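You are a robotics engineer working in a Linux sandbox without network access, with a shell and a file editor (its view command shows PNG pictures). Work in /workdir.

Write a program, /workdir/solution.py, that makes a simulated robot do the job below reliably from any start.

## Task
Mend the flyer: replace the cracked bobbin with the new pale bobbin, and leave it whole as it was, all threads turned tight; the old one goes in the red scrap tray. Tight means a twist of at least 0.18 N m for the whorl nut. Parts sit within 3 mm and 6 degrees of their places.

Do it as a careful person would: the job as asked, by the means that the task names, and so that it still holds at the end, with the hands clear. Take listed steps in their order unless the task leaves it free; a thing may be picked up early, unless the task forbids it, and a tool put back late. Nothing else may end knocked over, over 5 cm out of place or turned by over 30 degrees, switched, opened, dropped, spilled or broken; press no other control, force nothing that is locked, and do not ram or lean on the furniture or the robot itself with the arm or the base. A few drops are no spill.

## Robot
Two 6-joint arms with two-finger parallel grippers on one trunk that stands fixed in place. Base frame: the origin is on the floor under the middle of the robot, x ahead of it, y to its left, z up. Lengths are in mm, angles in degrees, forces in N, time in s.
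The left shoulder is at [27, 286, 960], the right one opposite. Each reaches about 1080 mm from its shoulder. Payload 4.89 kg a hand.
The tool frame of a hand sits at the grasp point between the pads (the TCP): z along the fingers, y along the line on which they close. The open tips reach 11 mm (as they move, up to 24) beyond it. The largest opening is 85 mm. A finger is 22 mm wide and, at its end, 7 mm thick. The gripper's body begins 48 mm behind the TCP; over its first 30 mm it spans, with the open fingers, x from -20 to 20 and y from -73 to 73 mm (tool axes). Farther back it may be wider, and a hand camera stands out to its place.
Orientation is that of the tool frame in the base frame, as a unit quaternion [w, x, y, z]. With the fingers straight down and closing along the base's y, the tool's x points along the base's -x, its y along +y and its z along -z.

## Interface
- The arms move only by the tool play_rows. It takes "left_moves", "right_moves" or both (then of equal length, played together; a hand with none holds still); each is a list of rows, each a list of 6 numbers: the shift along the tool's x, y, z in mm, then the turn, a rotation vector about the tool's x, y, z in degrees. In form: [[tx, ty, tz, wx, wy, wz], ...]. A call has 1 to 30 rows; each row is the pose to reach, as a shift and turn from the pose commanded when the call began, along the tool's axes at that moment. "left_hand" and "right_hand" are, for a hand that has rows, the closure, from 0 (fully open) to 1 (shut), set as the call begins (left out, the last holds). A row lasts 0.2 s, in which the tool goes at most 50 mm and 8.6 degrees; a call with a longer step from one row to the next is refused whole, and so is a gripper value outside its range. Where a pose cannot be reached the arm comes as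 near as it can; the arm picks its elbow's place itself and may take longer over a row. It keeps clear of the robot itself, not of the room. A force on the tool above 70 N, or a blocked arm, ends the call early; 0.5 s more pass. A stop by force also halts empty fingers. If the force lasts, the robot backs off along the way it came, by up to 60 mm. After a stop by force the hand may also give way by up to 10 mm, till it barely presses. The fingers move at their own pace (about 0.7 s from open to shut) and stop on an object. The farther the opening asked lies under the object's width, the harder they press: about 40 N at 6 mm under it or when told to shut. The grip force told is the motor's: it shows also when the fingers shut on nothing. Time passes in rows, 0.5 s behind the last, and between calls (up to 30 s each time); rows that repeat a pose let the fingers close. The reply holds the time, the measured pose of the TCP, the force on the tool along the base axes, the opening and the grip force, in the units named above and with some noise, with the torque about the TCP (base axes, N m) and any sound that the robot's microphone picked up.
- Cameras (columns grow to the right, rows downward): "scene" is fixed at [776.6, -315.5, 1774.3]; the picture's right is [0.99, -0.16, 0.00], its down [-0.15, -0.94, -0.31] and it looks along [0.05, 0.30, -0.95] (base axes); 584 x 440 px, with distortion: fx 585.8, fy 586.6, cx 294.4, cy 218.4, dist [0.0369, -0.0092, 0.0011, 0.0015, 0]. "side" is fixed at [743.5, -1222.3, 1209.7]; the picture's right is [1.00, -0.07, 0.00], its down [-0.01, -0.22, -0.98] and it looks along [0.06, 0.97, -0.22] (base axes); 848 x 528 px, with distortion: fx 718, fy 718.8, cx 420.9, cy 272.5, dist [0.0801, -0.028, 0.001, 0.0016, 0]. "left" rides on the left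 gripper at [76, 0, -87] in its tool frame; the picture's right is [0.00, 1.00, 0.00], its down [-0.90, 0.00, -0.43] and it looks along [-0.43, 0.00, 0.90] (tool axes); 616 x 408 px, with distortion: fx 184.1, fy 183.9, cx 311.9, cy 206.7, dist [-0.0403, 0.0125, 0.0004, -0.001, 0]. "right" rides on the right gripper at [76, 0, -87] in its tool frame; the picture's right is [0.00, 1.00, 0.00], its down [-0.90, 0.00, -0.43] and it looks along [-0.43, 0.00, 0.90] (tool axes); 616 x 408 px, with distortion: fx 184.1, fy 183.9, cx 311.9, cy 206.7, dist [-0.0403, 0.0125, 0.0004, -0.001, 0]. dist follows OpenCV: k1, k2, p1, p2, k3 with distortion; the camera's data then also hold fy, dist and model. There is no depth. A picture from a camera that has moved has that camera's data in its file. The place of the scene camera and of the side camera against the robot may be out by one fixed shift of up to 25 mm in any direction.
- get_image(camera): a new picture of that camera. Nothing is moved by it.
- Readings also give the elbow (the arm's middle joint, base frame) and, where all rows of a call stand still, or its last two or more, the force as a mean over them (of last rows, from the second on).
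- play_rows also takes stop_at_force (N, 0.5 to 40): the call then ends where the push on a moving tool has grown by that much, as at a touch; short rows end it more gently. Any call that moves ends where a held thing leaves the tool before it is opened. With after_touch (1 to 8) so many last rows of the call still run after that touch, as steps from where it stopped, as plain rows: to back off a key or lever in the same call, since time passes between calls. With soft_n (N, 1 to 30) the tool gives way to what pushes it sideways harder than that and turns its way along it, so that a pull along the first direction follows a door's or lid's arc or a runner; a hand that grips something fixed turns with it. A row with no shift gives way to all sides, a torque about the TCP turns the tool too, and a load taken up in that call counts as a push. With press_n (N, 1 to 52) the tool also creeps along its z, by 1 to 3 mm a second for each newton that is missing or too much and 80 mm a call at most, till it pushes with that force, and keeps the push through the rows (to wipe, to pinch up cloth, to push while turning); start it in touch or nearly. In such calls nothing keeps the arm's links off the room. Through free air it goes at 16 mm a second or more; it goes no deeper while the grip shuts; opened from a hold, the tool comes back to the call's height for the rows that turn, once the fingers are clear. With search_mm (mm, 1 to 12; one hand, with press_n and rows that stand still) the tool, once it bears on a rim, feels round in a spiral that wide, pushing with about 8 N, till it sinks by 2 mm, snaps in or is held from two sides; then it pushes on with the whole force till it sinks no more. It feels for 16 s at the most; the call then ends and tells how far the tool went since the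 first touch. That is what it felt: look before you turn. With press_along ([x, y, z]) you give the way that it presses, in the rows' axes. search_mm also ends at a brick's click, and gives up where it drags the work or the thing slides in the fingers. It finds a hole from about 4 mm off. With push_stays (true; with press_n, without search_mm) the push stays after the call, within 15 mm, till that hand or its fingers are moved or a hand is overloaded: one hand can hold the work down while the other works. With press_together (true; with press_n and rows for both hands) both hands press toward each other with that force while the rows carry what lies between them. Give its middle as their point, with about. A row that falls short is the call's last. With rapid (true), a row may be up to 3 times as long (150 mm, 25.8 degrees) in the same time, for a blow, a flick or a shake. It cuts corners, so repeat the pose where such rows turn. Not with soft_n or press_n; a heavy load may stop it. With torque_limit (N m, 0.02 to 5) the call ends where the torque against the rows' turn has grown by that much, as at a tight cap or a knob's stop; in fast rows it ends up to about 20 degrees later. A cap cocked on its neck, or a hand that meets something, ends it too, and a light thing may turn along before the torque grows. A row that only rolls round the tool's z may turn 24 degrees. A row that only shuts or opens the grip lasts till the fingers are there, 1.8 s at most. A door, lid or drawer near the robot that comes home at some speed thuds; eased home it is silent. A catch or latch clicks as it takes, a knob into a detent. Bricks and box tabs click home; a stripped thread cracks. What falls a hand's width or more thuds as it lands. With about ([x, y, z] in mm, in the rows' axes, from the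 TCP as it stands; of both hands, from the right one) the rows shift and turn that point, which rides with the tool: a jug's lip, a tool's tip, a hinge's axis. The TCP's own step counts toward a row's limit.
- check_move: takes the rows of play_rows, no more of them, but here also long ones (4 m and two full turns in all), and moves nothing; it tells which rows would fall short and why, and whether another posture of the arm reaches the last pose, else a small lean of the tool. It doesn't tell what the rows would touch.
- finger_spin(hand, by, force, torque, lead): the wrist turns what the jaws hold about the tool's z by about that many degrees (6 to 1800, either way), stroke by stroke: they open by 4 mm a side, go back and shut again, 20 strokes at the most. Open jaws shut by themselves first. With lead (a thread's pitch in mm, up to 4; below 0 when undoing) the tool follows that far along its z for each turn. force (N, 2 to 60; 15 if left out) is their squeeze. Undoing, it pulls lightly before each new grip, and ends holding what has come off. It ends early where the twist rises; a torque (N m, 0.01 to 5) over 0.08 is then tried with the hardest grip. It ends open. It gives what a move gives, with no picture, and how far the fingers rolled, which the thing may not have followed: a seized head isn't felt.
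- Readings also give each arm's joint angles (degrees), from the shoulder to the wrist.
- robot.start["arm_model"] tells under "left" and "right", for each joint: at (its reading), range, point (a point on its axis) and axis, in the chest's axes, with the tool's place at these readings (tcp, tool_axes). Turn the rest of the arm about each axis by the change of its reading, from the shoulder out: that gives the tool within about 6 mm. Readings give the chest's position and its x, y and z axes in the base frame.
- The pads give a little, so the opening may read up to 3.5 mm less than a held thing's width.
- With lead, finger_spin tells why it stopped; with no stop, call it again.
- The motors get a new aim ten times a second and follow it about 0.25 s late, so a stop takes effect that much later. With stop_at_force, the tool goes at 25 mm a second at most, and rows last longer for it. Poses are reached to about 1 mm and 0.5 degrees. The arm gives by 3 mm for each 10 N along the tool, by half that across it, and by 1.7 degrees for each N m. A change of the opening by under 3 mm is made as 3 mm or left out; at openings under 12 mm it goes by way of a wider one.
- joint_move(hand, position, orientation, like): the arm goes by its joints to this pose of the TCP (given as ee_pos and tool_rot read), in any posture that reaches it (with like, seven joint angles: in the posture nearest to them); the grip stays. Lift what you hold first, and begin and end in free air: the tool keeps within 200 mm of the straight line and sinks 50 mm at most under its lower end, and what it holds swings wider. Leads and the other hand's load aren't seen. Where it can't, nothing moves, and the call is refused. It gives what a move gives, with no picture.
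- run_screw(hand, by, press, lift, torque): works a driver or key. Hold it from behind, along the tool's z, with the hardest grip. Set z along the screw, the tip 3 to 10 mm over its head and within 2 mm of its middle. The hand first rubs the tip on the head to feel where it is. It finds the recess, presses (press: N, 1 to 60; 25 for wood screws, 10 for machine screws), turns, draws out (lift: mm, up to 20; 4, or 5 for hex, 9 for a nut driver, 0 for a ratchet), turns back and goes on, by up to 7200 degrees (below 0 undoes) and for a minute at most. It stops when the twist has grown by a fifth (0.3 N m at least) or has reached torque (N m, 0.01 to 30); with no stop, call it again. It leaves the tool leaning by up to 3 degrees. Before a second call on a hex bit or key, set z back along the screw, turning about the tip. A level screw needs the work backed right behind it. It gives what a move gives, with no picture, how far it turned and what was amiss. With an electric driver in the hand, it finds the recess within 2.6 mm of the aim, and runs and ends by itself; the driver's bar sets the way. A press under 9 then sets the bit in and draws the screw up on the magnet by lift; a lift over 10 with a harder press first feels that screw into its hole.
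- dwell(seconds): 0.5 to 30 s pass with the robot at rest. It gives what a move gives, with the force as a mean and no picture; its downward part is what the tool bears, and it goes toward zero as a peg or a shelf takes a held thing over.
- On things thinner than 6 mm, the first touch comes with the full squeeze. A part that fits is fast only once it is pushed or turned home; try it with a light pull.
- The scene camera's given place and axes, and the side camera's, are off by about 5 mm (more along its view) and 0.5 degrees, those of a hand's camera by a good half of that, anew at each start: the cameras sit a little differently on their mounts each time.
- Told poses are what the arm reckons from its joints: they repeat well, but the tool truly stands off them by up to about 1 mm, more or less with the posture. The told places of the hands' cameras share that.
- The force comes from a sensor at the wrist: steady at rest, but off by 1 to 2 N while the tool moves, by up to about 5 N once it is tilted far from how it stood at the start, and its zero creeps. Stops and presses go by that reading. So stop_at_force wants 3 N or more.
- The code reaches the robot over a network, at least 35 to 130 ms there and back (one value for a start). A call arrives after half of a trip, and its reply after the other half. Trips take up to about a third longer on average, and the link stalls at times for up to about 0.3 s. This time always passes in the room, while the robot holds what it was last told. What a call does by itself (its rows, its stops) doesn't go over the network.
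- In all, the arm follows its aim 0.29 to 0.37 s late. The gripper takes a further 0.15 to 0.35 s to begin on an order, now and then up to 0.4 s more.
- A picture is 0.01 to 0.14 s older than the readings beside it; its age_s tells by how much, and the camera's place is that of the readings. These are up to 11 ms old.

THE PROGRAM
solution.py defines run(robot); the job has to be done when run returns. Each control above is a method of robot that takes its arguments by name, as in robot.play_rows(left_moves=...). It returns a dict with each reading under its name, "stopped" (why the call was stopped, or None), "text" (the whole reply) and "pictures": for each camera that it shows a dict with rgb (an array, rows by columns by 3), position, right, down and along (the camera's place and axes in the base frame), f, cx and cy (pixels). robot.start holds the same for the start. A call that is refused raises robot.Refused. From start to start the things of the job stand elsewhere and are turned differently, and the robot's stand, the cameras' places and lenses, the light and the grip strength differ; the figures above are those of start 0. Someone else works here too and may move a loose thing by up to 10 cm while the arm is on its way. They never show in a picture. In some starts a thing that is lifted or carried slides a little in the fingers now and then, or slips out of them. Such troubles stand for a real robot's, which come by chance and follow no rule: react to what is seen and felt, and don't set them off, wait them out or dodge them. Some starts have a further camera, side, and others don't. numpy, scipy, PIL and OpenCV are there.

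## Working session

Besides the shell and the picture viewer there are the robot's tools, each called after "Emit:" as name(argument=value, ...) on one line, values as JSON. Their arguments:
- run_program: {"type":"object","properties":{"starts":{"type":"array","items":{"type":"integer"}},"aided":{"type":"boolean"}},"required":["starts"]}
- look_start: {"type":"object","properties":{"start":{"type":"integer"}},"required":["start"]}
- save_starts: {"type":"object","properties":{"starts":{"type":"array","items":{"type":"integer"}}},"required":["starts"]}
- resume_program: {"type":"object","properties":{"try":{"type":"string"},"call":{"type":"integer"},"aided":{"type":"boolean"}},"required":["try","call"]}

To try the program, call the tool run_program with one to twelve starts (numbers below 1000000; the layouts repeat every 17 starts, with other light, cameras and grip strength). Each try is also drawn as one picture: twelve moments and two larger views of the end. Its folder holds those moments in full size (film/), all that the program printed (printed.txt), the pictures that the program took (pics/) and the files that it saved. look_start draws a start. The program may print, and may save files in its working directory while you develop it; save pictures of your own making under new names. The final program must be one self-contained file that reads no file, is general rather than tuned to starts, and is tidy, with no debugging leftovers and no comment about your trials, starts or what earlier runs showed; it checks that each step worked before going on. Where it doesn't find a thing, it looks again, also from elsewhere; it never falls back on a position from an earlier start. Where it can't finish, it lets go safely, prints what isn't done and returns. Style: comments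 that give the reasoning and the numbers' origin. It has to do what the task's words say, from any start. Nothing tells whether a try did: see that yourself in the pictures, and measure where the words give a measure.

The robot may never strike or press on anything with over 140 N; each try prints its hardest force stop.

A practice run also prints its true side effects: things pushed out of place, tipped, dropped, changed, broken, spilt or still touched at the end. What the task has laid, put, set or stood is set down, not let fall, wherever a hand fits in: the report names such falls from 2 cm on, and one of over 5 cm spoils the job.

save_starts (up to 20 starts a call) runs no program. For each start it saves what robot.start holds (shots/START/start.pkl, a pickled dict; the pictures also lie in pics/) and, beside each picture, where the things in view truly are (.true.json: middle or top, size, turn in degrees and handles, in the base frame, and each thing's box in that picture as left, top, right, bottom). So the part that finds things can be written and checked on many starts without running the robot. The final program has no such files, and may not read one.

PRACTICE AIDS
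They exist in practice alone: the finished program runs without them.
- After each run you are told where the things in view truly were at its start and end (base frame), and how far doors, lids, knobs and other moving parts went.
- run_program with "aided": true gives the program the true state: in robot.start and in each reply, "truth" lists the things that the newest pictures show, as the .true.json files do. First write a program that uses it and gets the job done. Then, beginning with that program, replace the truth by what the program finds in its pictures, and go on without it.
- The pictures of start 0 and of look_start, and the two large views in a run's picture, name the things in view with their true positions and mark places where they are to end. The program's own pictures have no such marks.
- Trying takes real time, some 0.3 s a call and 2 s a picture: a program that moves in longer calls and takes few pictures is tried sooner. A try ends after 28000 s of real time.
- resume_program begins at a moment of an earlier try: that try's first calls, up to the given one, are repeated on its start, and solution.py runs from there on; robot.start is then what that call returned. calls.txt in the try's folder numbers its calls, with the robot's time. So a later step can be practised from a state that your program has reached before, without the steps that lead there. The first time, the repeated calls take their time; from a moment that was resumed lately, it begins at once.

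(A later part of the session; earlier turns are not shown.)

View /tmp/m0.png

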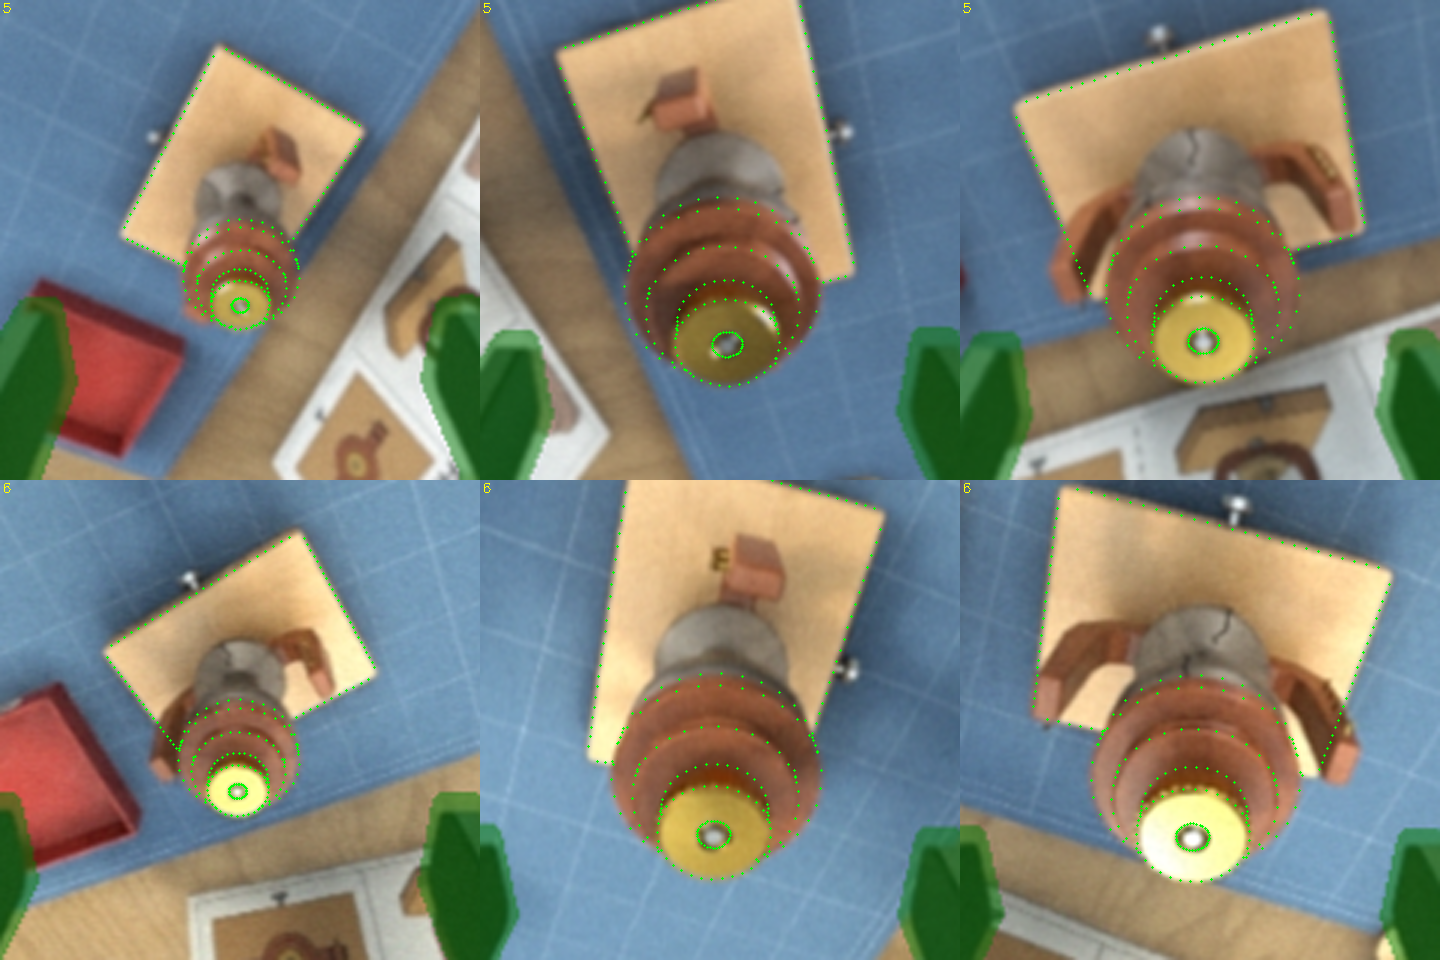

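```bash
cd /workdir && ls . dev src runs && cat src/a_vision.py
```

```text
.:
dev
pics
runs
shots
solution.py
src
start0

dev:
base.py
col.py
data.py
e1.py
e2.py
e3.py
e4.py
e5.py
e6.py
geo.py
mont.py
t_geo.py

runs:
002_start0
003_start0
004_start1
005_start1
006_start1
007_start3
007_start4
007_start5
007_start6
008_start0
008_start10
008_start11
008_start12
008_start13
008_start14
008_start15
008_start16
008_start2
008_start7
008_start8
008_start9

src:
a_vision.py
"""Mend the spinning flyer: swap its cracked bobbin for the pale one.

The flyer stands on a wooden block with its spindle upright. The leaflet beside it gives the
stack, from below: bobbin, nylon spacer, grooved whorl (wide step down), whorl nut (collar down).
One hand unscrews the nut, parks nut, whorl and spacer on the work board, stands the cracked
bobbin in the scrap tray, builds the stack up again and tightens the nut by the wrist's torque.
The other hand only helps with a part that has rolled out of reach or landed upside down.

Things are found by fitting their known outlines to the edges in the pictures.
Lengths are in mm, angles in degrees, forces in N and torques in N m; places are in the base frame.
"""
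from dataclasses import dataclass
from functools import cached_property
from itertools import product

import cv2
import numpy as np
from scipy.optimize import least_squares
from scipy.spatial.transform import Rotation

UP = np.array([0.0, 0.0, 1.0])

# The workplace. Sizes are (length, width, height).
BOARD_SIZE = (700.0, 340.0, 8.0)
BLOCK_SIZE = (150.0, 110.0, 27.0)       # the flyer's wooden block; the spindle is at its middle
TRAY_SIZE = (128.0, 128.0, 30.0)
TRAY_FLOOR = 4.0
WORK_HEIGHT = 748.0                     # the board on a 740 mm table: a guess until it is touched
SPINDLE_TIP = 177.0                     # above the board

# Colours, as ranges of log(red / green), log(green / blue) and log(brightness / the board's),
# after the camera's cast is taken out by the board's blue. White is (0, 0).
BOARD_TINT = np.array([-0.25, -0.19])
BLUE = ((-0.60, -0.12), (-0.40, -0.06), (-1.2, 0.45))
WOOD = ((0.08, 0.30), (0.20, 0.42), (-0.25, 0.7))
RED = ((0.60, 2.00), (-0.10, 0.30), (-2.5, 0.1))


class Stuck(Exception):
    """The job cannot go on; the text says why."""


# ------------------------------------------------------------------------------------ geometry

def unit(vectors):
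    return vectors / np.maximum(np.linalg.norm(vectors, axis=-1, keepdims=True), 1e-9)


def bearing(degrees):
    """The level unit vector that points this many degrees left of the base's x."""
    return np.array([np.cos(np.radians(degrees)), np.sin(np.radians(degrees)), 0.0])


def azimuth(vector):
    return float(np.degrees(np.arctan2(vector[1], vector[0])))


def apart(a, b):
    """Level distance."""
    return np.linalg.norm(np.asarray(a)[..., :2] - np.asarray(b)[..., :2], axis=-1)


def at_height(point, z):
    return np.array([point[0], point[1], z], float)


def square_grid(half, step):
    ticks = np.arange(-(half // step), half // step + 1) * step
    return np.stack(np.meshgrid(ticks, ticks, [0.0]), axis=-1)[:, :, 0]


@dataclass
class Box:
    """An upright box, by the middle of its top face."""
    top: np.ndarray
    yaw: float
    size: tuple

    @property
    def axes(self):
        return np.array([bearing(self.yaw), bearing(self.yaw + 90), UP])

    def inset(self, points):
        """How far points lie inside the outline, seen from above (below 0: outside)."""
        local = np.abs((points - self.top) @ self.axes[:2].T)
        return (np.array(self.size[:2]) / 2 - local).min(axis=-1)

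    def distance(self, points):
        """Signed distance of points from the box."""
        half = np.array(self.size) / 2
        beyond = np.abs((points - self.top + half[2] * UP) @ self.axes.T) - half
        return np.linalg.norm(np.maximum(beyond, 0), axis=-1) + np.minimum(beyond.max(axis=-1), 0)

    def outline(self):
        """Points and tangents along the edges of the top face."""
        along = np.linspace(-0.9, 0.9, 25)[:, None]
        a, b = self.axes[:2] * np.array(self.size[:2])[:, None] / 2
        points = np.vstack([a + along * b, along * b - a, b + along * a, along * a - b])
        return self.top + points, np.repeat(unit(np.array([b, a])), 2 * len(along), axis=0)


@dataclass
class Pose:
    """Where a round part is: its middle, and its axis from foot to top."""
    centre: np.ndarray
    axis: np.ndarray

    @property
    def lean(self):
        return float(np.degrees(np.arccos(np.clip(self.axis[2], -1, 1))))


@dataclass(frozen=True)
class Part:
    """A turned part with a bore. Heights along its axis count from its middle."""
    name: str
    steps: tuple        # (from, to, radius) of each cylinder, from the foot up
    bore: float         # radius
    colour: tuple
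    seat: float         # height of its middle above the board when it is on the spindle
    rim: float          # height of the middle of the rim that the fingers take
    reversible: bool    # both ends are alike

    @property
    def half(self):
        return self.steps[-1][1]

    @property
    def radius(self):
        return max(radius for _, _, radius in self.steps)

    def depth_below(self, axis):
        """How far its lowest point lies under its middle."""
        level = np.sqrt(max(0.0, 1 - axis[2] ** 2))
        return max(r * level - z * axis[2] for low, high, r in self.steps for z in (low, high))

    def distance(self, pose, points):
        """Signed distance of points from the part (a little short off its corners)."""
        offset = points - pose.centre
        z = offset @ pose.axis
        r = np.sqrt(np.maximum((offset ** 2).sum(axis=-1) - z ** 2, 0))
        return np.min([np.maximum(r - radius, np.maximum(low - z, z - high))
                       for low, high, radius in self.steps], axis=0)

    def hides(self, pose, points, eye):
        """Which of the points the part hides from the eye."""
        way = np.arange(1.5, np.linalg.norm(points - pose.centre, axis=1).max() + 50, 1.5)
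        rays = points[:, None] + way[:, None] * unit(eye - points)[:, None]
        return (self.distance(pose, rays) < -0.3).any(axis=1)

    def circles(self, pose, eye, rings, count=32):
        """Points and tangents of the circles (height, radius) about the axis."""
        side = unit(np.cross(pose.axis, eye - pose.centre))
        angles = np.linspace(0, 2 * np.pi, count, endpoint=False)[:, None]
        radial = np.cos(angles) * np.cross(side, pose.axis) + np.sin(angles) * side
        points = np.vstack([pose.centre + z * pose.axis + r * radial for z, r in rings])
        return points, np.tile(np.cross(pose.axis, radial), (len(rings), 1))

    def outline(self, pose, eye):
        """Points and tangents of all that draws an edge: mouths of the bore, corners, flanks."""
        rings = [(-self.half, self.bore), (self.half, self.bore)]
        radii = [0] + [radius for _, _, radius in self.steps] + [0]
        for (low, high, radius), below, above in zip(self.steps, radii, radii[2:]):
            rings += [(z, radius) for z, next_to in ((low, below), (high, above)) if radius > next_to]
        points, tangents = self.circles(pose, eye, rings)
        across = np.cross(pose.axis, eye - pose.centre)
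        side, front = unit(across), unit(np.cross(across, pose.axis))
        flanks = []
        for (low, high, radius), sign in product(self.steps, (-1, 1)):
            cos = min(1.0, radius / max(np.linalg.norm(across), 1e-9))
            radial = cos * front + sign * np.sqrt(1 - cos ** 2) * side
            flanks += [pose.centre + z * pose.axis + radius * radial
                       for z in np.arange(low + 1.5, high, 3.0)]
        return np.vstack([points, flanks]), np.vstack([tangents, [pose.axis] * len(flanks)])

    def skin(self, pose, eye):
        """Points of the surface that show its colour to the eye, away from the outline."""
        sight = unit(eye - pose.centre)
        patches = []
        if abs(sight @ pose.axis) > 0.4:
            end = -1 if sight @ pose.axis > 0 else 0
            z = np.sign(sight @ pose.axis) * self.half
            patches.append(self.circles(pose, eye, [(z, (self.steps[end][2] + self.bore) / 2)], 16)[0])
        if abs(sight @ pose.axis) < 0.7:
            rings = [(z, r) for low, high, r in self.steps for z in np.arange(low + 3, high - 1, 3.0)]
            patches.append(self.circles(pose, eye, rings, 1)[0])
        return np.vstack(patches)

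    def resting_axes(self):
        """The ways in which it can lie on a level surface."""
        lying = [bearing(a) for a in range(0, 180 if self.reversible else 360, 12)]
        return [UP] + ([] if self.reversible else [-UP]) + lying


BOBBIN_STEPS = ((-40, -31.5, 28), (-31.5, 31.5, 11), (31.5, 40, 28))
OLD_BOBBIN = Part("cracked bobbin", BOBBIN_STEPS, 5.7,
                  ((0.02, 0.18), (0.02, 0.17), (-1.0, 0.25)), 96.0, 35.5, True)
NEW_BOBBIN = Part("pale bobbin", BOBBIN_STEPS, 5.7,
                  ((-0.03, 0.23), (0.05, 0.40), (0.1, 0.9)), 96.0, 35.5, True)
SPACER = Part("nylon spacer", ((-4, 4, 13),), 6.0,
              ((-0.09, 0.07), (-0.07, 0.09), (-0.2, 1.0)), 140.0, 0.0, True)
WHORL = Part("grooved whorl", ((-9, 0, 28), (0, 9, 21)), 3.8,
             ((0.26, 0.65), (0.12, 0.42), (-1.0, 0.25)), 154.0, -4.5, False)
NUT = Part("whorl nut", ((-7, -3, 8), (-3, 7, 13)), 3.8,
           ((-0.04, 0.30), (0.20, 1.10), (-0.9, 0.9)), 170.0, 2.0, False)


# -------------------------------------------------------------------------------------- seeing

def finger_reach(gap):
    """How far the fingertips stand beyond the TCP; they swing forward as they close."""
    return float(np.interp(gap, [0, 26, 40, 56, 70, 85], [23.8, 23.6, 22.4, 19.7, 16.2, 10.8]))


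def finger_corners(gap, sign):
    """Corners of one finger in the tool frame: of its pad, and of the links behind the pad."""
    tip, inner = finger_reach(gap), gap / 2
    pad = product((-11, 11), (inner, inner + 7), (tip, tip - 38))
    links = [(x * side, y, z) for side in (-1, 1) for x, y, z in (
        (11, inner + 8, tip - 12), (13, inner + 22, tip - 40), (13, inner, tip - 38),
        (20, max(inner + 31, 62), -55), (20, 73, -78), (20, 10, -78))]
    return [np.array(list(corners)) * (1, sign, 1) for corners in (pad, links)]


class View:
    """A picture with its camera. mount corrects the told place (mm) and axes (degrees)."""
    DIRECTIONS = 8      # edges are told apart by their direction, in so many classes

    def __init__(self, picture, mount=np.zeros(6)):
        self.picture, self.mount = picture, mount
        self.axes = np.array([picture["right"], picture["down"], picture["along"]], float)
        self.eye = picture["position"] + mount[:3] @ self.axes
        self.image = cv2.GaussianBlur(np.asarray(picture["rgb"], np.float32), (0, 0), 0.6)
        self.open = np.zeros(self.image.shape[:2], np.uint8)     # 1 where the room shows
        self.open[2:-2, 2:-2] = 1

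    def mask_gripper(self, position, rotation, gap):
        body = np.array(list(product((-20, 20), (-40, 40), (-48, -78))))
        for corners in [body] + finger_corners(gap, 1) + finger_corners(gap, -1):
            hull = cv2.convexHull(self.project(position + corners @ rotation.T).round().astype(np.int32))
            cv2.fillConvexPoly(self.open, hull, 0)
            cv2.polylines(self.open, [hull], True, 0, 3)

    def project(self, points, mount=None):
        mount = self.mount if mount is None else mount
        seen = (points - self.picture["position"]) @ self.axes.T - mount[:3]
        seen = seen @ Rotation.from_rotvec(mount[3:], degrees=True).as_matrix()
        depth = np.maximum(seen[..., 2], 1.0)
        x, y = np.clip(seen[..., 0] / depth, -3, 3), np.clip(seen[..., 1] / depth, -3, 3)
        k1, k2, p1, p2, k3 = self.picture.get("dist", np.zeros(5))
        r2 = np.minimum(x * x + y * y, 5.0)     # the lens model holds only within the picture
        gain = 1 + r2 * (k1 + r2 * (k2 + r2 * k3))
        u = x * gain + 2 * p1 * x * y + p2 * (r2 + 2 * x * x)
        v = y * gain + p1 * (r2 + 2 * y * y) + 2 * p2 * x * y
        return np.stack([self.picture["cx"] + self.picture["f"] * u,
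                         self.picture["cy"] + self.picture.get("fy", self.picture["f"]) * v], axis=-1)

    def pixel_size(self, point):
        return max((point - self.eye) @ self.axes[2], 50.0) / self.picture["f"]

    def read(self, layer, pixels):
        """Nearest values of a layer, which may be finer than the picture."""
        scale = layer.shape[0] / self.open.shape[0]
        index = ((pixels + 0.5) * scale).astype(int)
        return layer[index[..., 1].clip(0, layer.shape[0] - 1), index[..., 0].clip(0, layer.shape[1] - 1)]

    @cached_property
    def tint(self):
        """Each pixel in the terms of the colour ranges. The largest blue patch is the board."""
        red, green, blue = np.log(self.image + 5).transpose(2, 0, 1)
        tint = np.dstack([red - green, green - blue, green])
        smooth = cv2.blur(tint, (5, 5))
        bluish = (smooth[..., 0] + smooth[..., 1] < -0.27) & (smooth[..., 1] < -0.05) & (green > 4)
        count, labels, stats, _ = cv2.connectedComponentsWithStats(bluish.astype(np.uint8))
        if count < 2:
            return tint - (0, 0, np.median(green))
        board = labels == 1 + stats[1:, cv2.CC_STAT_AREA].argmax()
        return tint - np.median(smooth[board], axis=0) + (*BOARD_TINT, 0)

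    def likeness(self, colour):
        """1 where a pixel has the colour, fading to 0 outside its ranges."""
        low, high = np.array(colour).T
        beyond = np.maximum(0, np.maximum(low - self.tint, self.tint - high)) / (0.04, 0.04, 0.15)
        return np.exp(-0.5 * (beyond ** 2).sum(axis=-1)).astype(np.float32)

    @cached_property
    def edge_distance(self):
        """Pixels to the nearest edge of each direction, on a grid of half pixels."""
        fine = cv2.resize(self.image, None, fx=2, fy=2, interpolation=cv2.INTER_CUBIC)
        dx, dy = cv2.Sobel(fine, cv2.CV_32F, 1, 0), cv2.Sobel(fine, cv2.CV_32F, 0, 1)
        channel = (dx ** 2 + dy ** 2).argmax(axis=2)[..., None]
        dx, dy = (np.take_along_axis(d, channel, 2)[..., 0] for d in (dx, dy))
        # Sobel gives 4 for one grey level a pixel here; the grain stays under 4 levels.
        edges = cv2.Canny(dx.astype(np.int16), dy.astype(np.int16), 16, 28, L2gradient=True) > 0
        direction = np.arctan2(dy, dx) / np.pi
        layers = []
        for k in range(self.DIRECTIONS):
            alike = np.abs((direction - k / self.DIRECTIONS + 0.5) % 1 - 0.5) < 1.1 / self.DIRECTIONS
            layers.append(cv2.distanceTransform((~(edges & alike)).astype(np.uint8), cv2.DIST_L2, 3))
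        return np.array(layers) / 2

    def normals(self, points, tangents, mount=None):
        along = unit(self.project(points + 0.1 * tangents, mount) - self.project(points, mount))
        return np.column_stack([-along[:, 1], along[:, 0]])

    def edge_match(self, points, tangents, shifts, slack):
        """For each shift of an outline, the share of it within about slack pixels of an edge."""
        normals = self.normals(points, tangents)
        classes = np.round(np.arctan2(normals[:, 1], normals[:, 0]) / np.pi * self.DIRECTIONS)
        pixels = self.project(shifts[:, None] + points)
        misses = np.zeros(pixels.shape[:2])
        for k, layer in enumerate(self.edge_distance):
            these = classes % self.DIRECTIONS == k
            misses[:, these] = self.read(layer, pixels[:, these])
        shown = self.read(self.open, pixels)
        hits = (np.exp(-0.5 * (misses / slack) ** 2) * shown).sum(axis=1)
        return hits / np.maximum(shown.sum(axis=1), 0.6 * len(points))

    def snap(self, points, tangents, reach, mount=None):
        """The strongest edge within reach pixels across the outline, at each of its points.

        Gives the edges' pixels and the outline's normals, which are zero where there is no edge.
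        """
        pixels, normals = self.project(points, mount), self.normals(points, tangents, mount)
        offsets = np.arange(-reach - 0.75, reach + 0.8, 0.25)
        lines = (pixels[:, None] + offsets[:, None] * normals[:, None]).astype(np.float32)
        colours = cv2.remap(self.image, lines[..., 0], lines[..., 1], cv2.INTER_CUBIC)
        slope = np.linalg.norm(colours[:, 4:] - colours[:, :-4], axis=2)
        inner = slope[:, 1:-1]
        peaks = inner * (inner >= slope[:, :-2]) * (inner >= slope[:, 2:])
        edges = pixels + offsets[3:-3][peaks.argmax(axis=1)][:, None] * normals
        found = (peaks.max(axis=1) > 6) * self.read(self.open, edges) * self.read(self.open, pixels)
        return edges, normals * found[:, None]


def fit_edges(views, model, shown, spread, reaches, mount=lambda change: None):
    """The change of a model's numbers that lays its outline on the edges in all the views.

    model(change, view) gives points and tangents, shown(change, view, points) those not hidden.
    spread is how far each number may be off; reaches are the search widths of the rounds.
    """
    change = np.zeros(len(spread))
    for reach in reaches:
        targets = []
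        for view in views:
            points, tangents = model(change, view)
            edges, normals = view.snap(points, tangents, reach, mount(change))
            targets.append((view, edges, normals * shown(change, view, points)[:, None]))

        def misses(trial, targets=targets):
            across = [((view.project(model(trial, view)[0], mount(trial)) - edges) * normals).sum(axis=1)
                      for view, edges, normals in targets]
            return np.concatenate(across + [0.3 * trial / spread] * 4)

        change = least_squares(misses, change, loss="cauchy", f_scale=max(0.4, reach / 3),
                               diff_step=None, xtol=1e-3, ftol=1e-4).x
    return change


def find_box(view, colour, size, top, radius, yaws, allowed=None):
    """The box whose top best matches a patch of the colour within radius of top, and how well."""
    step, band = 3.0, 12.0
    margin = np.hypot(size[0], size[1]) / 2 + band
    grid = top + square_grid(radius + margin, step)
    pixels = view.project(grid)
    plan = (view.read(view.likeness(colour), pixels) - 0.5) * view.read(view.open, pixels)
    usable = (apart(grid, top) <= radius) & (True if allowed is None else allowed(grid))
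    best = (-np.inf, None)
    for yaw in yaws:
        inset = Box(np.zeros(3), yaw, size).inset(square_grid(margin, step))
        inside, outside = (inset > 0) & (inset < band), (inset <= 0) & (inset > -band)
        kernel = inside / inside.sum() - outside / outside.sum()
        match = np.where(usable, cv2.filter2D(plan.astype(np.float32), -1, kernel), -1)
        if match.max() > best[0]:
            best = (match.max(), Box(grid.reshape(-1, 3)[match.argmax()], yaw, size))
    return best


def match_part(view, part, pose, shifts=np.zeros((1, 3)), slack=0.8, likeness=None):
    """How well the part's outline and colour agree with the view (0 to 1), for each shift."""
    likeness = view.likeness(part.colour) if likeness is None else likeness
    colour = view.read(likeness, view.project(shifts[:, None] + part.skin(pose, view.eye))).mean(axis=1)
    match = np.zeros(len(shifts))
    likely = colour > 0.25
    if likely.any():
        points, tangents = part.outline(pose, view.eye)
        shown = ~part.hides(pose, points, view.eye)
        match[likely] = view.edge_match(points[shown], tangents[shown], shifts[likely], slack)
    return match * np.minimum(1, colour / 0.7)


def fit_part(views, part, pose, free, reaches=(3, 1.5, 1.5)):
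    """Refine a pose. Unless it is free (that takes two views), it keeps its height and lean."""
    across = unit(np.cross(UP, pose.axis)) if abs(pose.axis[2]) < 0.999 else bearing(0)
    swings = np.radians([across, np.cross(pose.axis, across)])

    def moved(change):
        return Pose(pose.centre + change[:3], unit(pose.axis + change[3:] @ swings))

    held = 1e-3
    swing = 10 if free or abs(pose.axis[2]) < 0.999 else held
    spread = np.array([10, 10, 10 if free else held, swing, 10 if free else held])
    return moved(fit_edges(views, lambda change, view: part.outline(moved(change), view.eye),
                           lambda change, view, points: ~part.hides(moved(change), points, view.eye),
                           spread, reaches) * (spread > held))


def search_part(view, part, near, radius, axes, floor, count=4):
    """The likeliest poses of the part within radius of near, as (match, pose), the best first.

    floor(points) is the height of what it would lie on. The outline changes with the line of
    sight, so it is drawn anew for each tile of the area.
    """
    likeness = view.likeness(part.colour) * view.open
    tile = min(60.0, 2.0 * radius)
    tiles = near + square_grid(radius + tile / 2 - 1, tile).reshape(-1, 3)
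    found = []
    for middle in tiles[apart(tiles, near) < radius + tile / 2]:
        middle = at_height(middle, floor(middle))
        step = 1.5 * view.pixel_size(middle + part.half * UP)
        shifts = square_grid((tile + step) / 2, step).reshape(-1, 3)
        shifts[:, 2] = floor(middle + shifts) - middle[2]
        for axis in axes:
            centre = middle + part.depth_below(axis) * UP
            match = match_part(view, part, Pose(centre, axis), shifts, 1.3, likeness)
            if match.max() > 0:
                found.append((match.max(), Pose(centre + shifts[match.argmax()], axis)))
    found.sort(key=lambda entry: -entry[0])
    poses = []
    for _, pose in found:
        if len(poses) < count and not any(apart(pose.centre, other.centre) < 10
                                          and pose.axis @ other.axis > 0.8 for other in poses):
            poses.append(pose)
    poses = [fit_part([view], part, pose, False, (2, 1.5)) for pose in poses]
    return sorted(((match_part(view, part, pose, likeness=likeness)[0], pose) for pose in poses),
                  key=lambda entry: -entry[0])
```

```bash
cd /workdir && cat dev/base.py dev/e6.py dev/data.py dev/t_geo.py dev/e5.py
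```

```text
import numpy as np, cv2, pickle, os
from scipy.spatial.transform import Rotation as Rot

def down(yaw, tilt=0.0):
    """yaw 0: tool x along -x. tilt>0: fingers lean toward heading (away from camera side)"""
    return Rot.from_euler('z', yaw, degrees=True).as_matrix() @ Rot.from_euler('y', -tilt, degrees=True).as_matrix() @ np.diag([-1., 1, -1])

class Arm:
    def __init__(s, robot, name):
        s.robot, s.name, s.r = robot, name, robot.start
    def get(s, k): return np.array(s.r[f'{s.name}_{k}'], float)
    @property
    def p(s): return s.get('ee_pos')
    @property
    def R(s):
        q = s.get('tool_rot'); return Rot.from_quat([*q[1:], q[0]]).as_matrix()
    def show(s, tag='', full=False):
        print(tag, 't', s.r['clock'], 'p', s.p, 'z', s.R[:,2].round(3), 'yaw', round(np.degrees(np.arctan2(-s.R[1,0], -s.R[0,0])),1), 'F', s.get('contact_force'), 'M', s.get('moment'), 'gap', s.get('finger_gap'), s.get('grip_force'), 'stopped', s.r['stopped'])
        for l in s.r['text'].split('\n'):
            if full or not l.startswith(('left_', 'right_', 'chest', 'clock', 'right joints', 'left joints')): print('    |', l)
    def rows(s, rows, hand=None, **kw):
        a = {f'{s.name}_moves': [[float(v) for v in r] for r in rows]}
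        if hand is not None: a[f'{s.name}_hand'] = float(hand)
        s.r = s.robot.play_rows(**a, **kw); return s.r
    def go(s, p=None, R=None, step=40, turn=8, hand=None, hold=0, **kw):
        p0, R0 = s.p, s.R
        p = p0 if p is None else np.array(p, float); R = R0 if R is None else R
        d = R0.T @ (p - p0); w = Rot.from_matrix(R0.T @ R).as_rotvec(degrees=True)
        n = max(1, int(np.ceil(max(np.linalg.norm(d) / step, np.linalg.norm(w) / turn))))
        if n + hold > 30:
            s.rows([np.r_[d, w] * (i + 1) / n for i in range(25)], hand, **kw)
            if s.r['stopped']: return s.r
            return s.go(p, R, step, turn, hand, hold, **kw)
        return s.rows([np.r_[d, w] * min(1, (i + 1) / n) for i in range(n + hold)], hand, **kw)
    def grip(s, mm): return s.rows([[0] * 6], hand=1 - mm / 85)
    def pic(s, cam=None):
        r = s.robot.get_image(camera=cam or s.name); return r
def truth(r): return {t['name']: t for t in (r['truth']['things'] if isinstance(r['truth'], dict) else r['truth'])}
def ext(g): return float(np.interp(g, [0, 26, 40, 56, 70, 85], [23.8, 23.6, 22.4, 19.7, 16.2, 10.8]))
def yaw_of(R): return np.degrees(np.arctan2(-R[0,1], R[1,1]))
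class Lost(Exception): pass
def slack(base, p, yaw, tilt):
    z = down(yaw, tilt)[:, 2]
    w = np.array(p) - 242 * z - base
    rho = np.hypot(w[0], w[1]); s = np.sign(base[1])
    out = np.sqrt(max(rho**2 - 134**2, 1))
    h = np.arctan2(w[1], w[0]) + s * np.arctan2(134, out)
    lean = np.arctan2(z[0]*np.cos(h) + z[1]*np.sin(h), -z[2])
    return 817 - np.hypot(out - 100*np.cos(lean), w[2] - 100*np.sin(lean))
def run(robot):
    import sys; sys.stdout = open('out.txt', 'w', buffering=1); np.set_printoptions(suppress=True)
    T = truth(robot.start)
    arms = {n: Arm(robot, n) for n in ('left', 'right')}
    for n, a in arms.items(): a.base = np.array(robot.start['arm_model'][n]['point'][0]) + robot.start['chest position']
    def head(a, xy): return np.degrees(np.arctan2(xy[1]-a.base[1], xy[0]-a.base[0]))
    log = []
    def pic(tag, cam=None):
        r = a.pic(cam); t = truth(r); T.update(t)
        p = r['pictures'][cam or a.name]
        log.append(dict(tag=tag, cam=cam or a.name, pic=p, truth=dict(T), p=a.p, R=a.R, gap=float(a.get('finger_gap'))))
    def rest(a):
        s = np.sign(a.base[1])
        a.r = robot.dwell(seconds=0.5)
        a.go(np.r_[a.p[:2], max(a.p[2], 1000)]); a.go([420, s*470, 1180], down(0)); a.show('rest')
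    def st(tag, name, take=True):
        if take: pic(tag + ':' + name)
        else: T.update(truth(a.r))
        t = T[name]
        print(f"{tag:8s} {name:15s} t {a.r['clock']} rel", (a.R.T @ (t['centre'] - a.p)).round(1), 'tilt', t['tilt'], 'at', t['centre'], 'gap', a.get('finger_gap'), a.get('grip_force'), 'F', a.get('contact_force'), (a.r['stopped'] or '')[:100])
        for l in a.r['text'].split('\n'):
            if not l.startswith(('left_', 'right_', 'chest', 'clock', 'right joints', 'left joints', 'stopped in row')): print('    |', l)
    def held(tag, name, take=True):
        st(tag, name, take)
        if a.get('finger_gap') < 20 or 'le' + 'ft the' in (a.r['stopped'] or ''): raise Lost(name)
    def at(xy, z, R, **kw): a.go([xy[0], xy[1], z], R, **{'step': 48, **kw})
    def lean(a, *ps):
        for t in range(0, 50, 5):
            if all(slack(a.base, p, head(a, p), t) > 15 for p in ps): return t
        return 99
    try:
        for a in arms.values(): rest(a)
        pic('survey', 'scene')
        c = np.array(T['whorl nut']['centre'])[:2]
        a = max(arms.values(), key=lambda a: slack(a.base, np.r_[c, 950], 0, 0)); main = a
        a.r = robot.dwell(seconds=0.5)
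        H = head(a, c)
        at(c - 60*np.array([np.cos(np.radians(H)), np.sin(np.radians(H))]), 1040, down(H)); pic('overview'); a.show('overview')
        for y in (H+135, H+45, H-45, H-135):
            at(c, 950, down(y), hold=1); pic('calib')
        z = 937.5
        name = 'whorl nut'
        j = a.get('joint angles')[6] * np.sign(a.base[1]); Y = H - 135 - j - 165
        print('j', j, 'Y', Y, a.r['text'].split("joints allow")[1][:60])
        at(c, 950, down(Y), hand=1-38/85)
        for i in range(14):
            at(c, z, down(Y), step=8)
            a.grip(0)
            a.rows([[0,0,-(k+1)*23.5/360,0,0,-(k+1)*23.5] for k in range(14)] + [[0,0,-2.4,0,0,-329]]*2)
            z += 329/360
            st('stroke', name, False)
            if a.get('contact_force')[2] > -1.5:
                a.rows([[0,0,-1.5,0,0,0]]*2); st('pull', name, False)
                if a.get('contact_force')[2] > -2: break
            a.grip(36)
            a.rows([[0,0,(k+1)*.1,0,0,(k+1)*23.5] for k in range(14)])
        a.go(a.p + [0,0,22], step=8); held('off', name)
        pale = np.array(T['pale bobbin']['centre'][:2]); tray = np.array(T['red scrap tray']['top'][:2])
        by = np.radians(T['red scrap tray']['yaw'] + 90); u = np.array([np.cos(by), np.sin(by)]); v = np.array([-u[1], u[0]])
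        if u[1] > 0: u, v = -u, -v
        bc = tray - 245*u - 45*v
        cand = [bc + i*u + j*v for i in range(-290, 291, 10) for j in range(-110, 80, 10)]
        spots = {}
        for n in ('whorl nut', 'grooved whorl', 'nylon spacer'):
            ok = [q for q in cand if np.linalg.norm(q-c) > 170 and np.linalg.norm(q-pale) > 125 and np.linalg.norm(q-tray) > 150 and all(np.linalg.norm(q-s) > 75 for s in spots.values()) and 330 < np.linalg.norm(q-a.base[:2]) < 870]
            spots[n] = min(ok, key=lambda q: np.linalg.norm(q-a.base[:2]))
        print(spots)
        def park(name, xy, tip, floor=748, tilt=0):
            R = down(head(a, xy), tilt)
            if name == 'whorl nut': at(c, a.p[2], down(H+60), turn=8.5); held('turned', name, False)
            at(xy, a.p[2], R); held('carried', name, False)
            g = a.get('finger_gap')
            at(xy, floor + tip + ext(g) + 6, R); held('low', name)
            a.go(a.p - [0,0,16], step=2, stop_at_force=3); st('set', name, False)
            a.grip(g + 16)
            at(xy, 980, R)
        park('whorl nut', spots['whorl nut'], 3)
        def tcp(xy, z, R, w): return np.r_[xy, z] - R[:,2] * (ext(w) - 7)
        for name, w, foot, tip in (('grooved whorl', 56, 893, 1.5), ('nylon spacer', 26, 884, 1.5), ('cracked bobbin', 56, 804, 68)):
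            tilt = lean(a, np.r_[c, 1030], np.r_[tray, 1030]) if 'bobbin' in name else 0
            R = down(H, tilt)
            at(c, 980, down(H), hand=0)
            at(c, 950, down(H), hold=1); st('hover', name)
            c = np.array(T[name]['centre'][:2])
            a.go(tcp(c, 935, R, w), R, hand=1-(w+16)/85, hold=3)
            a.go(tcp(c, foot + tip + 7, R, w), R, step=15)
            a.grip(0); held('grip', name)
            a.go(a.p + [0,0,940-foot], step=12); held('off', name)
            if name in spots: park(name, spots[name], tip)
            else: park(name, tray, tip, 752, tilt); st('tray', name)
        spots['pale bobbin'] = pale
        for name, w, foot, tip in (('pale bobbin', 56, 804, 68), ('nylon spacer', 26, 884, 1.5), ('grooved whorl', 56, 893, 1.5), ('whorl nut', 26, 911, 3)):
            tilt = 0; b = main
            if 'bobbin' in name:
                b = min(arms.values(), key=lambda b: lean(b, np.r_[c, 1030], np.r_[pale, 1030]) + 12*(b is not a)); tilt = lean(b, np.r_[c, 1030], np.r_[pale, 1030])
                print('pale by', b.name, tilt)
            if b is not a: rest(a); a = b; a.r = robot.dwell(seconds=0.5)
            xy = spots[name]
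            at(xy, 980, down(head(a, xy), tilt), hand=0); st('high', name)
            for k in range(3):
                xy = np.array(T[name]['centre'][:2]); R = down(head(a, xy), tilt)
                a.go(tcp(xy, 748 + tip + 45, R, w), R, step=48, hold=1); st('hover', name)
                if np.linalg.norm(xy - T[name]['centre'][:2]) < 3: break
                print('MOVED', name, xy, T[name]['centre']); at(xy, 980, R); at(T[name]['centre'], 980, R)
            a.grip(w+16)
            a.go(tcp(xy, 748 + tip + 7, R, w), R, step=12)
            a.grip(0); held('grip', name)
            a.go(tcp(xy, 940 + tip + 7, R, w), R, step=48); held('up', name, False)
            R = down(head(a, c), tilt)
            a.go(tcp(c, 935 + tip + 7, R, w), R, step=48); held('carried', name, False); a.go(tcp(c, 930 + tip + 7, R, w), R); held('over', name)
            a.go(tcp(c, foot + tip + 7 - 3, R, w), R, step=4.5, stop_at_force=4); held('in', name)
            a.grip(w + 16)
            a.go(tcp(c, 945, R, w), R); st('placed', name)
            at(c, 980, R)
    except Lost as e:
        name = e.args[0]
        print('LOST', name, a.r['text'])
        a.r = robot.dwell(seconds=2); st('lost', name); pic('lost', 'scene'); a.r = robot.dwell(seconds=5); st('lost', name)
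    finally:
        pickle.dump(log, open('log.pkl', 'wb'))
import glob,pickle,numpy as np,cv2
def logs(pat='runs/00[78]*'):
    for d in sorted(glob.glob(pat)):
        try: L=pickle.load(open(d+'/log.pkl','rb'))
        except Exception as e: continue
        yield d.split('start')[1],L
def proj(c,p):
    d=np.array(p,float)-c['position']; z=d@c['along']; return c['cx']+c['f']*(d@c['right'])/z, c['cy']+c['fy']*(d@c['down'])/z
def sheet(ims,cols,out):
    ims=list(ims)
    while len(ims)%cols: ims.append(ims[0]*0)
    cv2.imwrite(out,np.vstack([np.hstack(ims[i:i+cols]) for i in range(0,len(ims),cols)])[:,:,::-1])
def crop(e,p,half,size,txt=''):
    im=cv2.resize(cv2.getRectSubPix(np.ascontiguousarray(e['pic']['rgb']),(2*half,2*half),tuple(map(float,proj(e['pic'],p)))),(size,size),interpolation=cv2.INTER_CUBIC)
    cv2.putText(im,txt,(2,12),0,.45,(255,255,0),1); return im
import sys,time; sys.path[:0]=['dev','src']
from data import logs,sheet,pickle
from a_vision import *
np.set_printoptions(suppress=True,precision=2,linewidth=200)
def mk(e,m=np.zeros(6)):
    v=View(e['pic'],m)
    if e['cam']!='scene': v.mask_gripper(e['p'],e['R'],e['gap'])
    return v
def draw(v,pts,c,half,size,txt=''):
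    u=v.project(np.array(c,float)); k=size/(2*half)
    rgb=np.ascontiguousarray(v.picture['rgb']).copy(); rgb[v.open==0]=rgb[v.open==0]//2+np.uint8([0,60,0])
    im=cv2.resize(cv2.getRectSubPix(rgb,(2*half,2*half),tuple(map(float,u))),(size,size),interpolation=cv2.INTER_CUBIC)
    for q in (v.project(pts)-u)*k+size/2-.5: cv2.circle(im,tuple(int(round(x)) for x in q),1,(0,255,0),-1)
    cv2.putText(im,txt,(2,12),0,.45,(255,255,0),1); return im
PARTS={p.name:p for p in (OLD_BOBBIN,NEW_BOBBIN,SPACER,WHORL,NUT)}
if __name__=='__main__':
  M={};ims=[]
  for s,L in logs():
    E=[e for e in L if e['tag'] in('calib','overview')]; T=E[0]['truth']; c=np.array(T['whorl nut']['centre']); yaw=T['spinning flyer']['yaw']
    vs=[mk(e) for e in E]
    def things(x): return [(p,Pose(at_height(c,748+p.seat)+np.r_[x[6:8],0]+(np.r_[x[9:11],0] if p is WHORL else 0),UP)) for p in (NUT,WHORL,OLD_BOBBIN)]
    def model(x,v):
        o=[Box(at_height(c,775+x[11])+np.r_[x[6:8],0],yaw+x[8],BLOCK_SIZE).outline()]+[p.outline(q,v.eye) for p,q in things(x)[:2]]
        return np.vstack([a for a,b in o]),np.vstack([b for a,b in o])
    def shown(x,v,P): return ~np.any([p.hides(q,P,v.eye) for p,q in things(x)],axis=0)
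    t=time.time()
    x=fit_edges(vs,model,shown,np.array([3,3,3,.3,.3,.3,5,5,3,.5,.5,5]),(6,4,2.5,1.5,1.5),lambda x:x[:6])
    print(s,x,round(time.time()-t,1)); M[s]=x[:6]
    if s in('5','15','9','6'):
        for e in E[:3]:
            v=mk(e,x[:6]);P=model(x,v)[0]; ims.append(draw(v,P[shown(x,v,P)],at_height(c,860),80,480,s))
  pickle.dump(M,open('/tmp/M.pkl','wb')); sheet(ims[:6],3,'/tmp/m0.png')
def run(robot):
    a = Arm(robot, 'right')
    def tr(*names):
        T = truth(a.pic())
        print('      T', [(T[n]['centre'], T[n]['yaw'], T[n]['tilt']) for n in names + ('spinning flyer',) if n in T])
    c = np.array([728.0, -7.9])
    for k, (far, hold) in enumerate((([-100,50,0],0), ([-100,50,0],2), ([0,0,60],0), ([0,0,60],2), ([30,-80,20],2))):
        t = np.r_[c, 960]
        a.go(t + far, down(100)); a.go(t, down(100), hold=hold)
        out = [(a.p - t).round(1)]
        a.rows([[0]*6]*2); out.append((a.p - t).round(1))
        for i in range(4):
            a.go(t, down(100), hold=hold); out.append((a.p - t).round(1))
        print(hold, *out, a.R[:2,2].round(3))
    t = np.r_[c, 955]
    a.go(t, down(140)); a.go(t, down(140)); a.show('over')
    a.go(np.r_[c, 940], down(140), step=1, stop_at_force=3); a.show('in'); tr('whorl nut')
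    for i in range(12):
        if i == 0: a.rows([[0,0,0,0,0,(k+1)*12] for k in range(20)], press_n=3, torque_limit=0.12)
        else: a.rows([[0,0,(k+1)*12/360,0,0,(k+1)*12] for k in range(20)], torque_limit=0.12)
        a.show('turned'); 
        if i < 2: tr('whorl nut')
        if a.r['stopped']: break
        if i == 0:
            a.rows([[0,0,-2.5,0,0,0]]*3); a.show('pulled'); a.rows([[0,0,1.5,0,0,0]])
        z = a.p[2]
        a.grip(36)
        a.rows([[0,0,0,0,0,-(k+1)*20] for k in range(12)])
        a.go(np.r_[c, z], down(140)); a.grip(0)
    tr('whorl nut')
    for i in range(6):
        a.rows([[0,0,0,0,0,1.5],[0,0,0,0,0,3]]); a.show('cw')
        if a.get('moment')[2] > .3: break
    a.grip(40); a.go(np.r_[c, 980]); tr('whorl nut')
```

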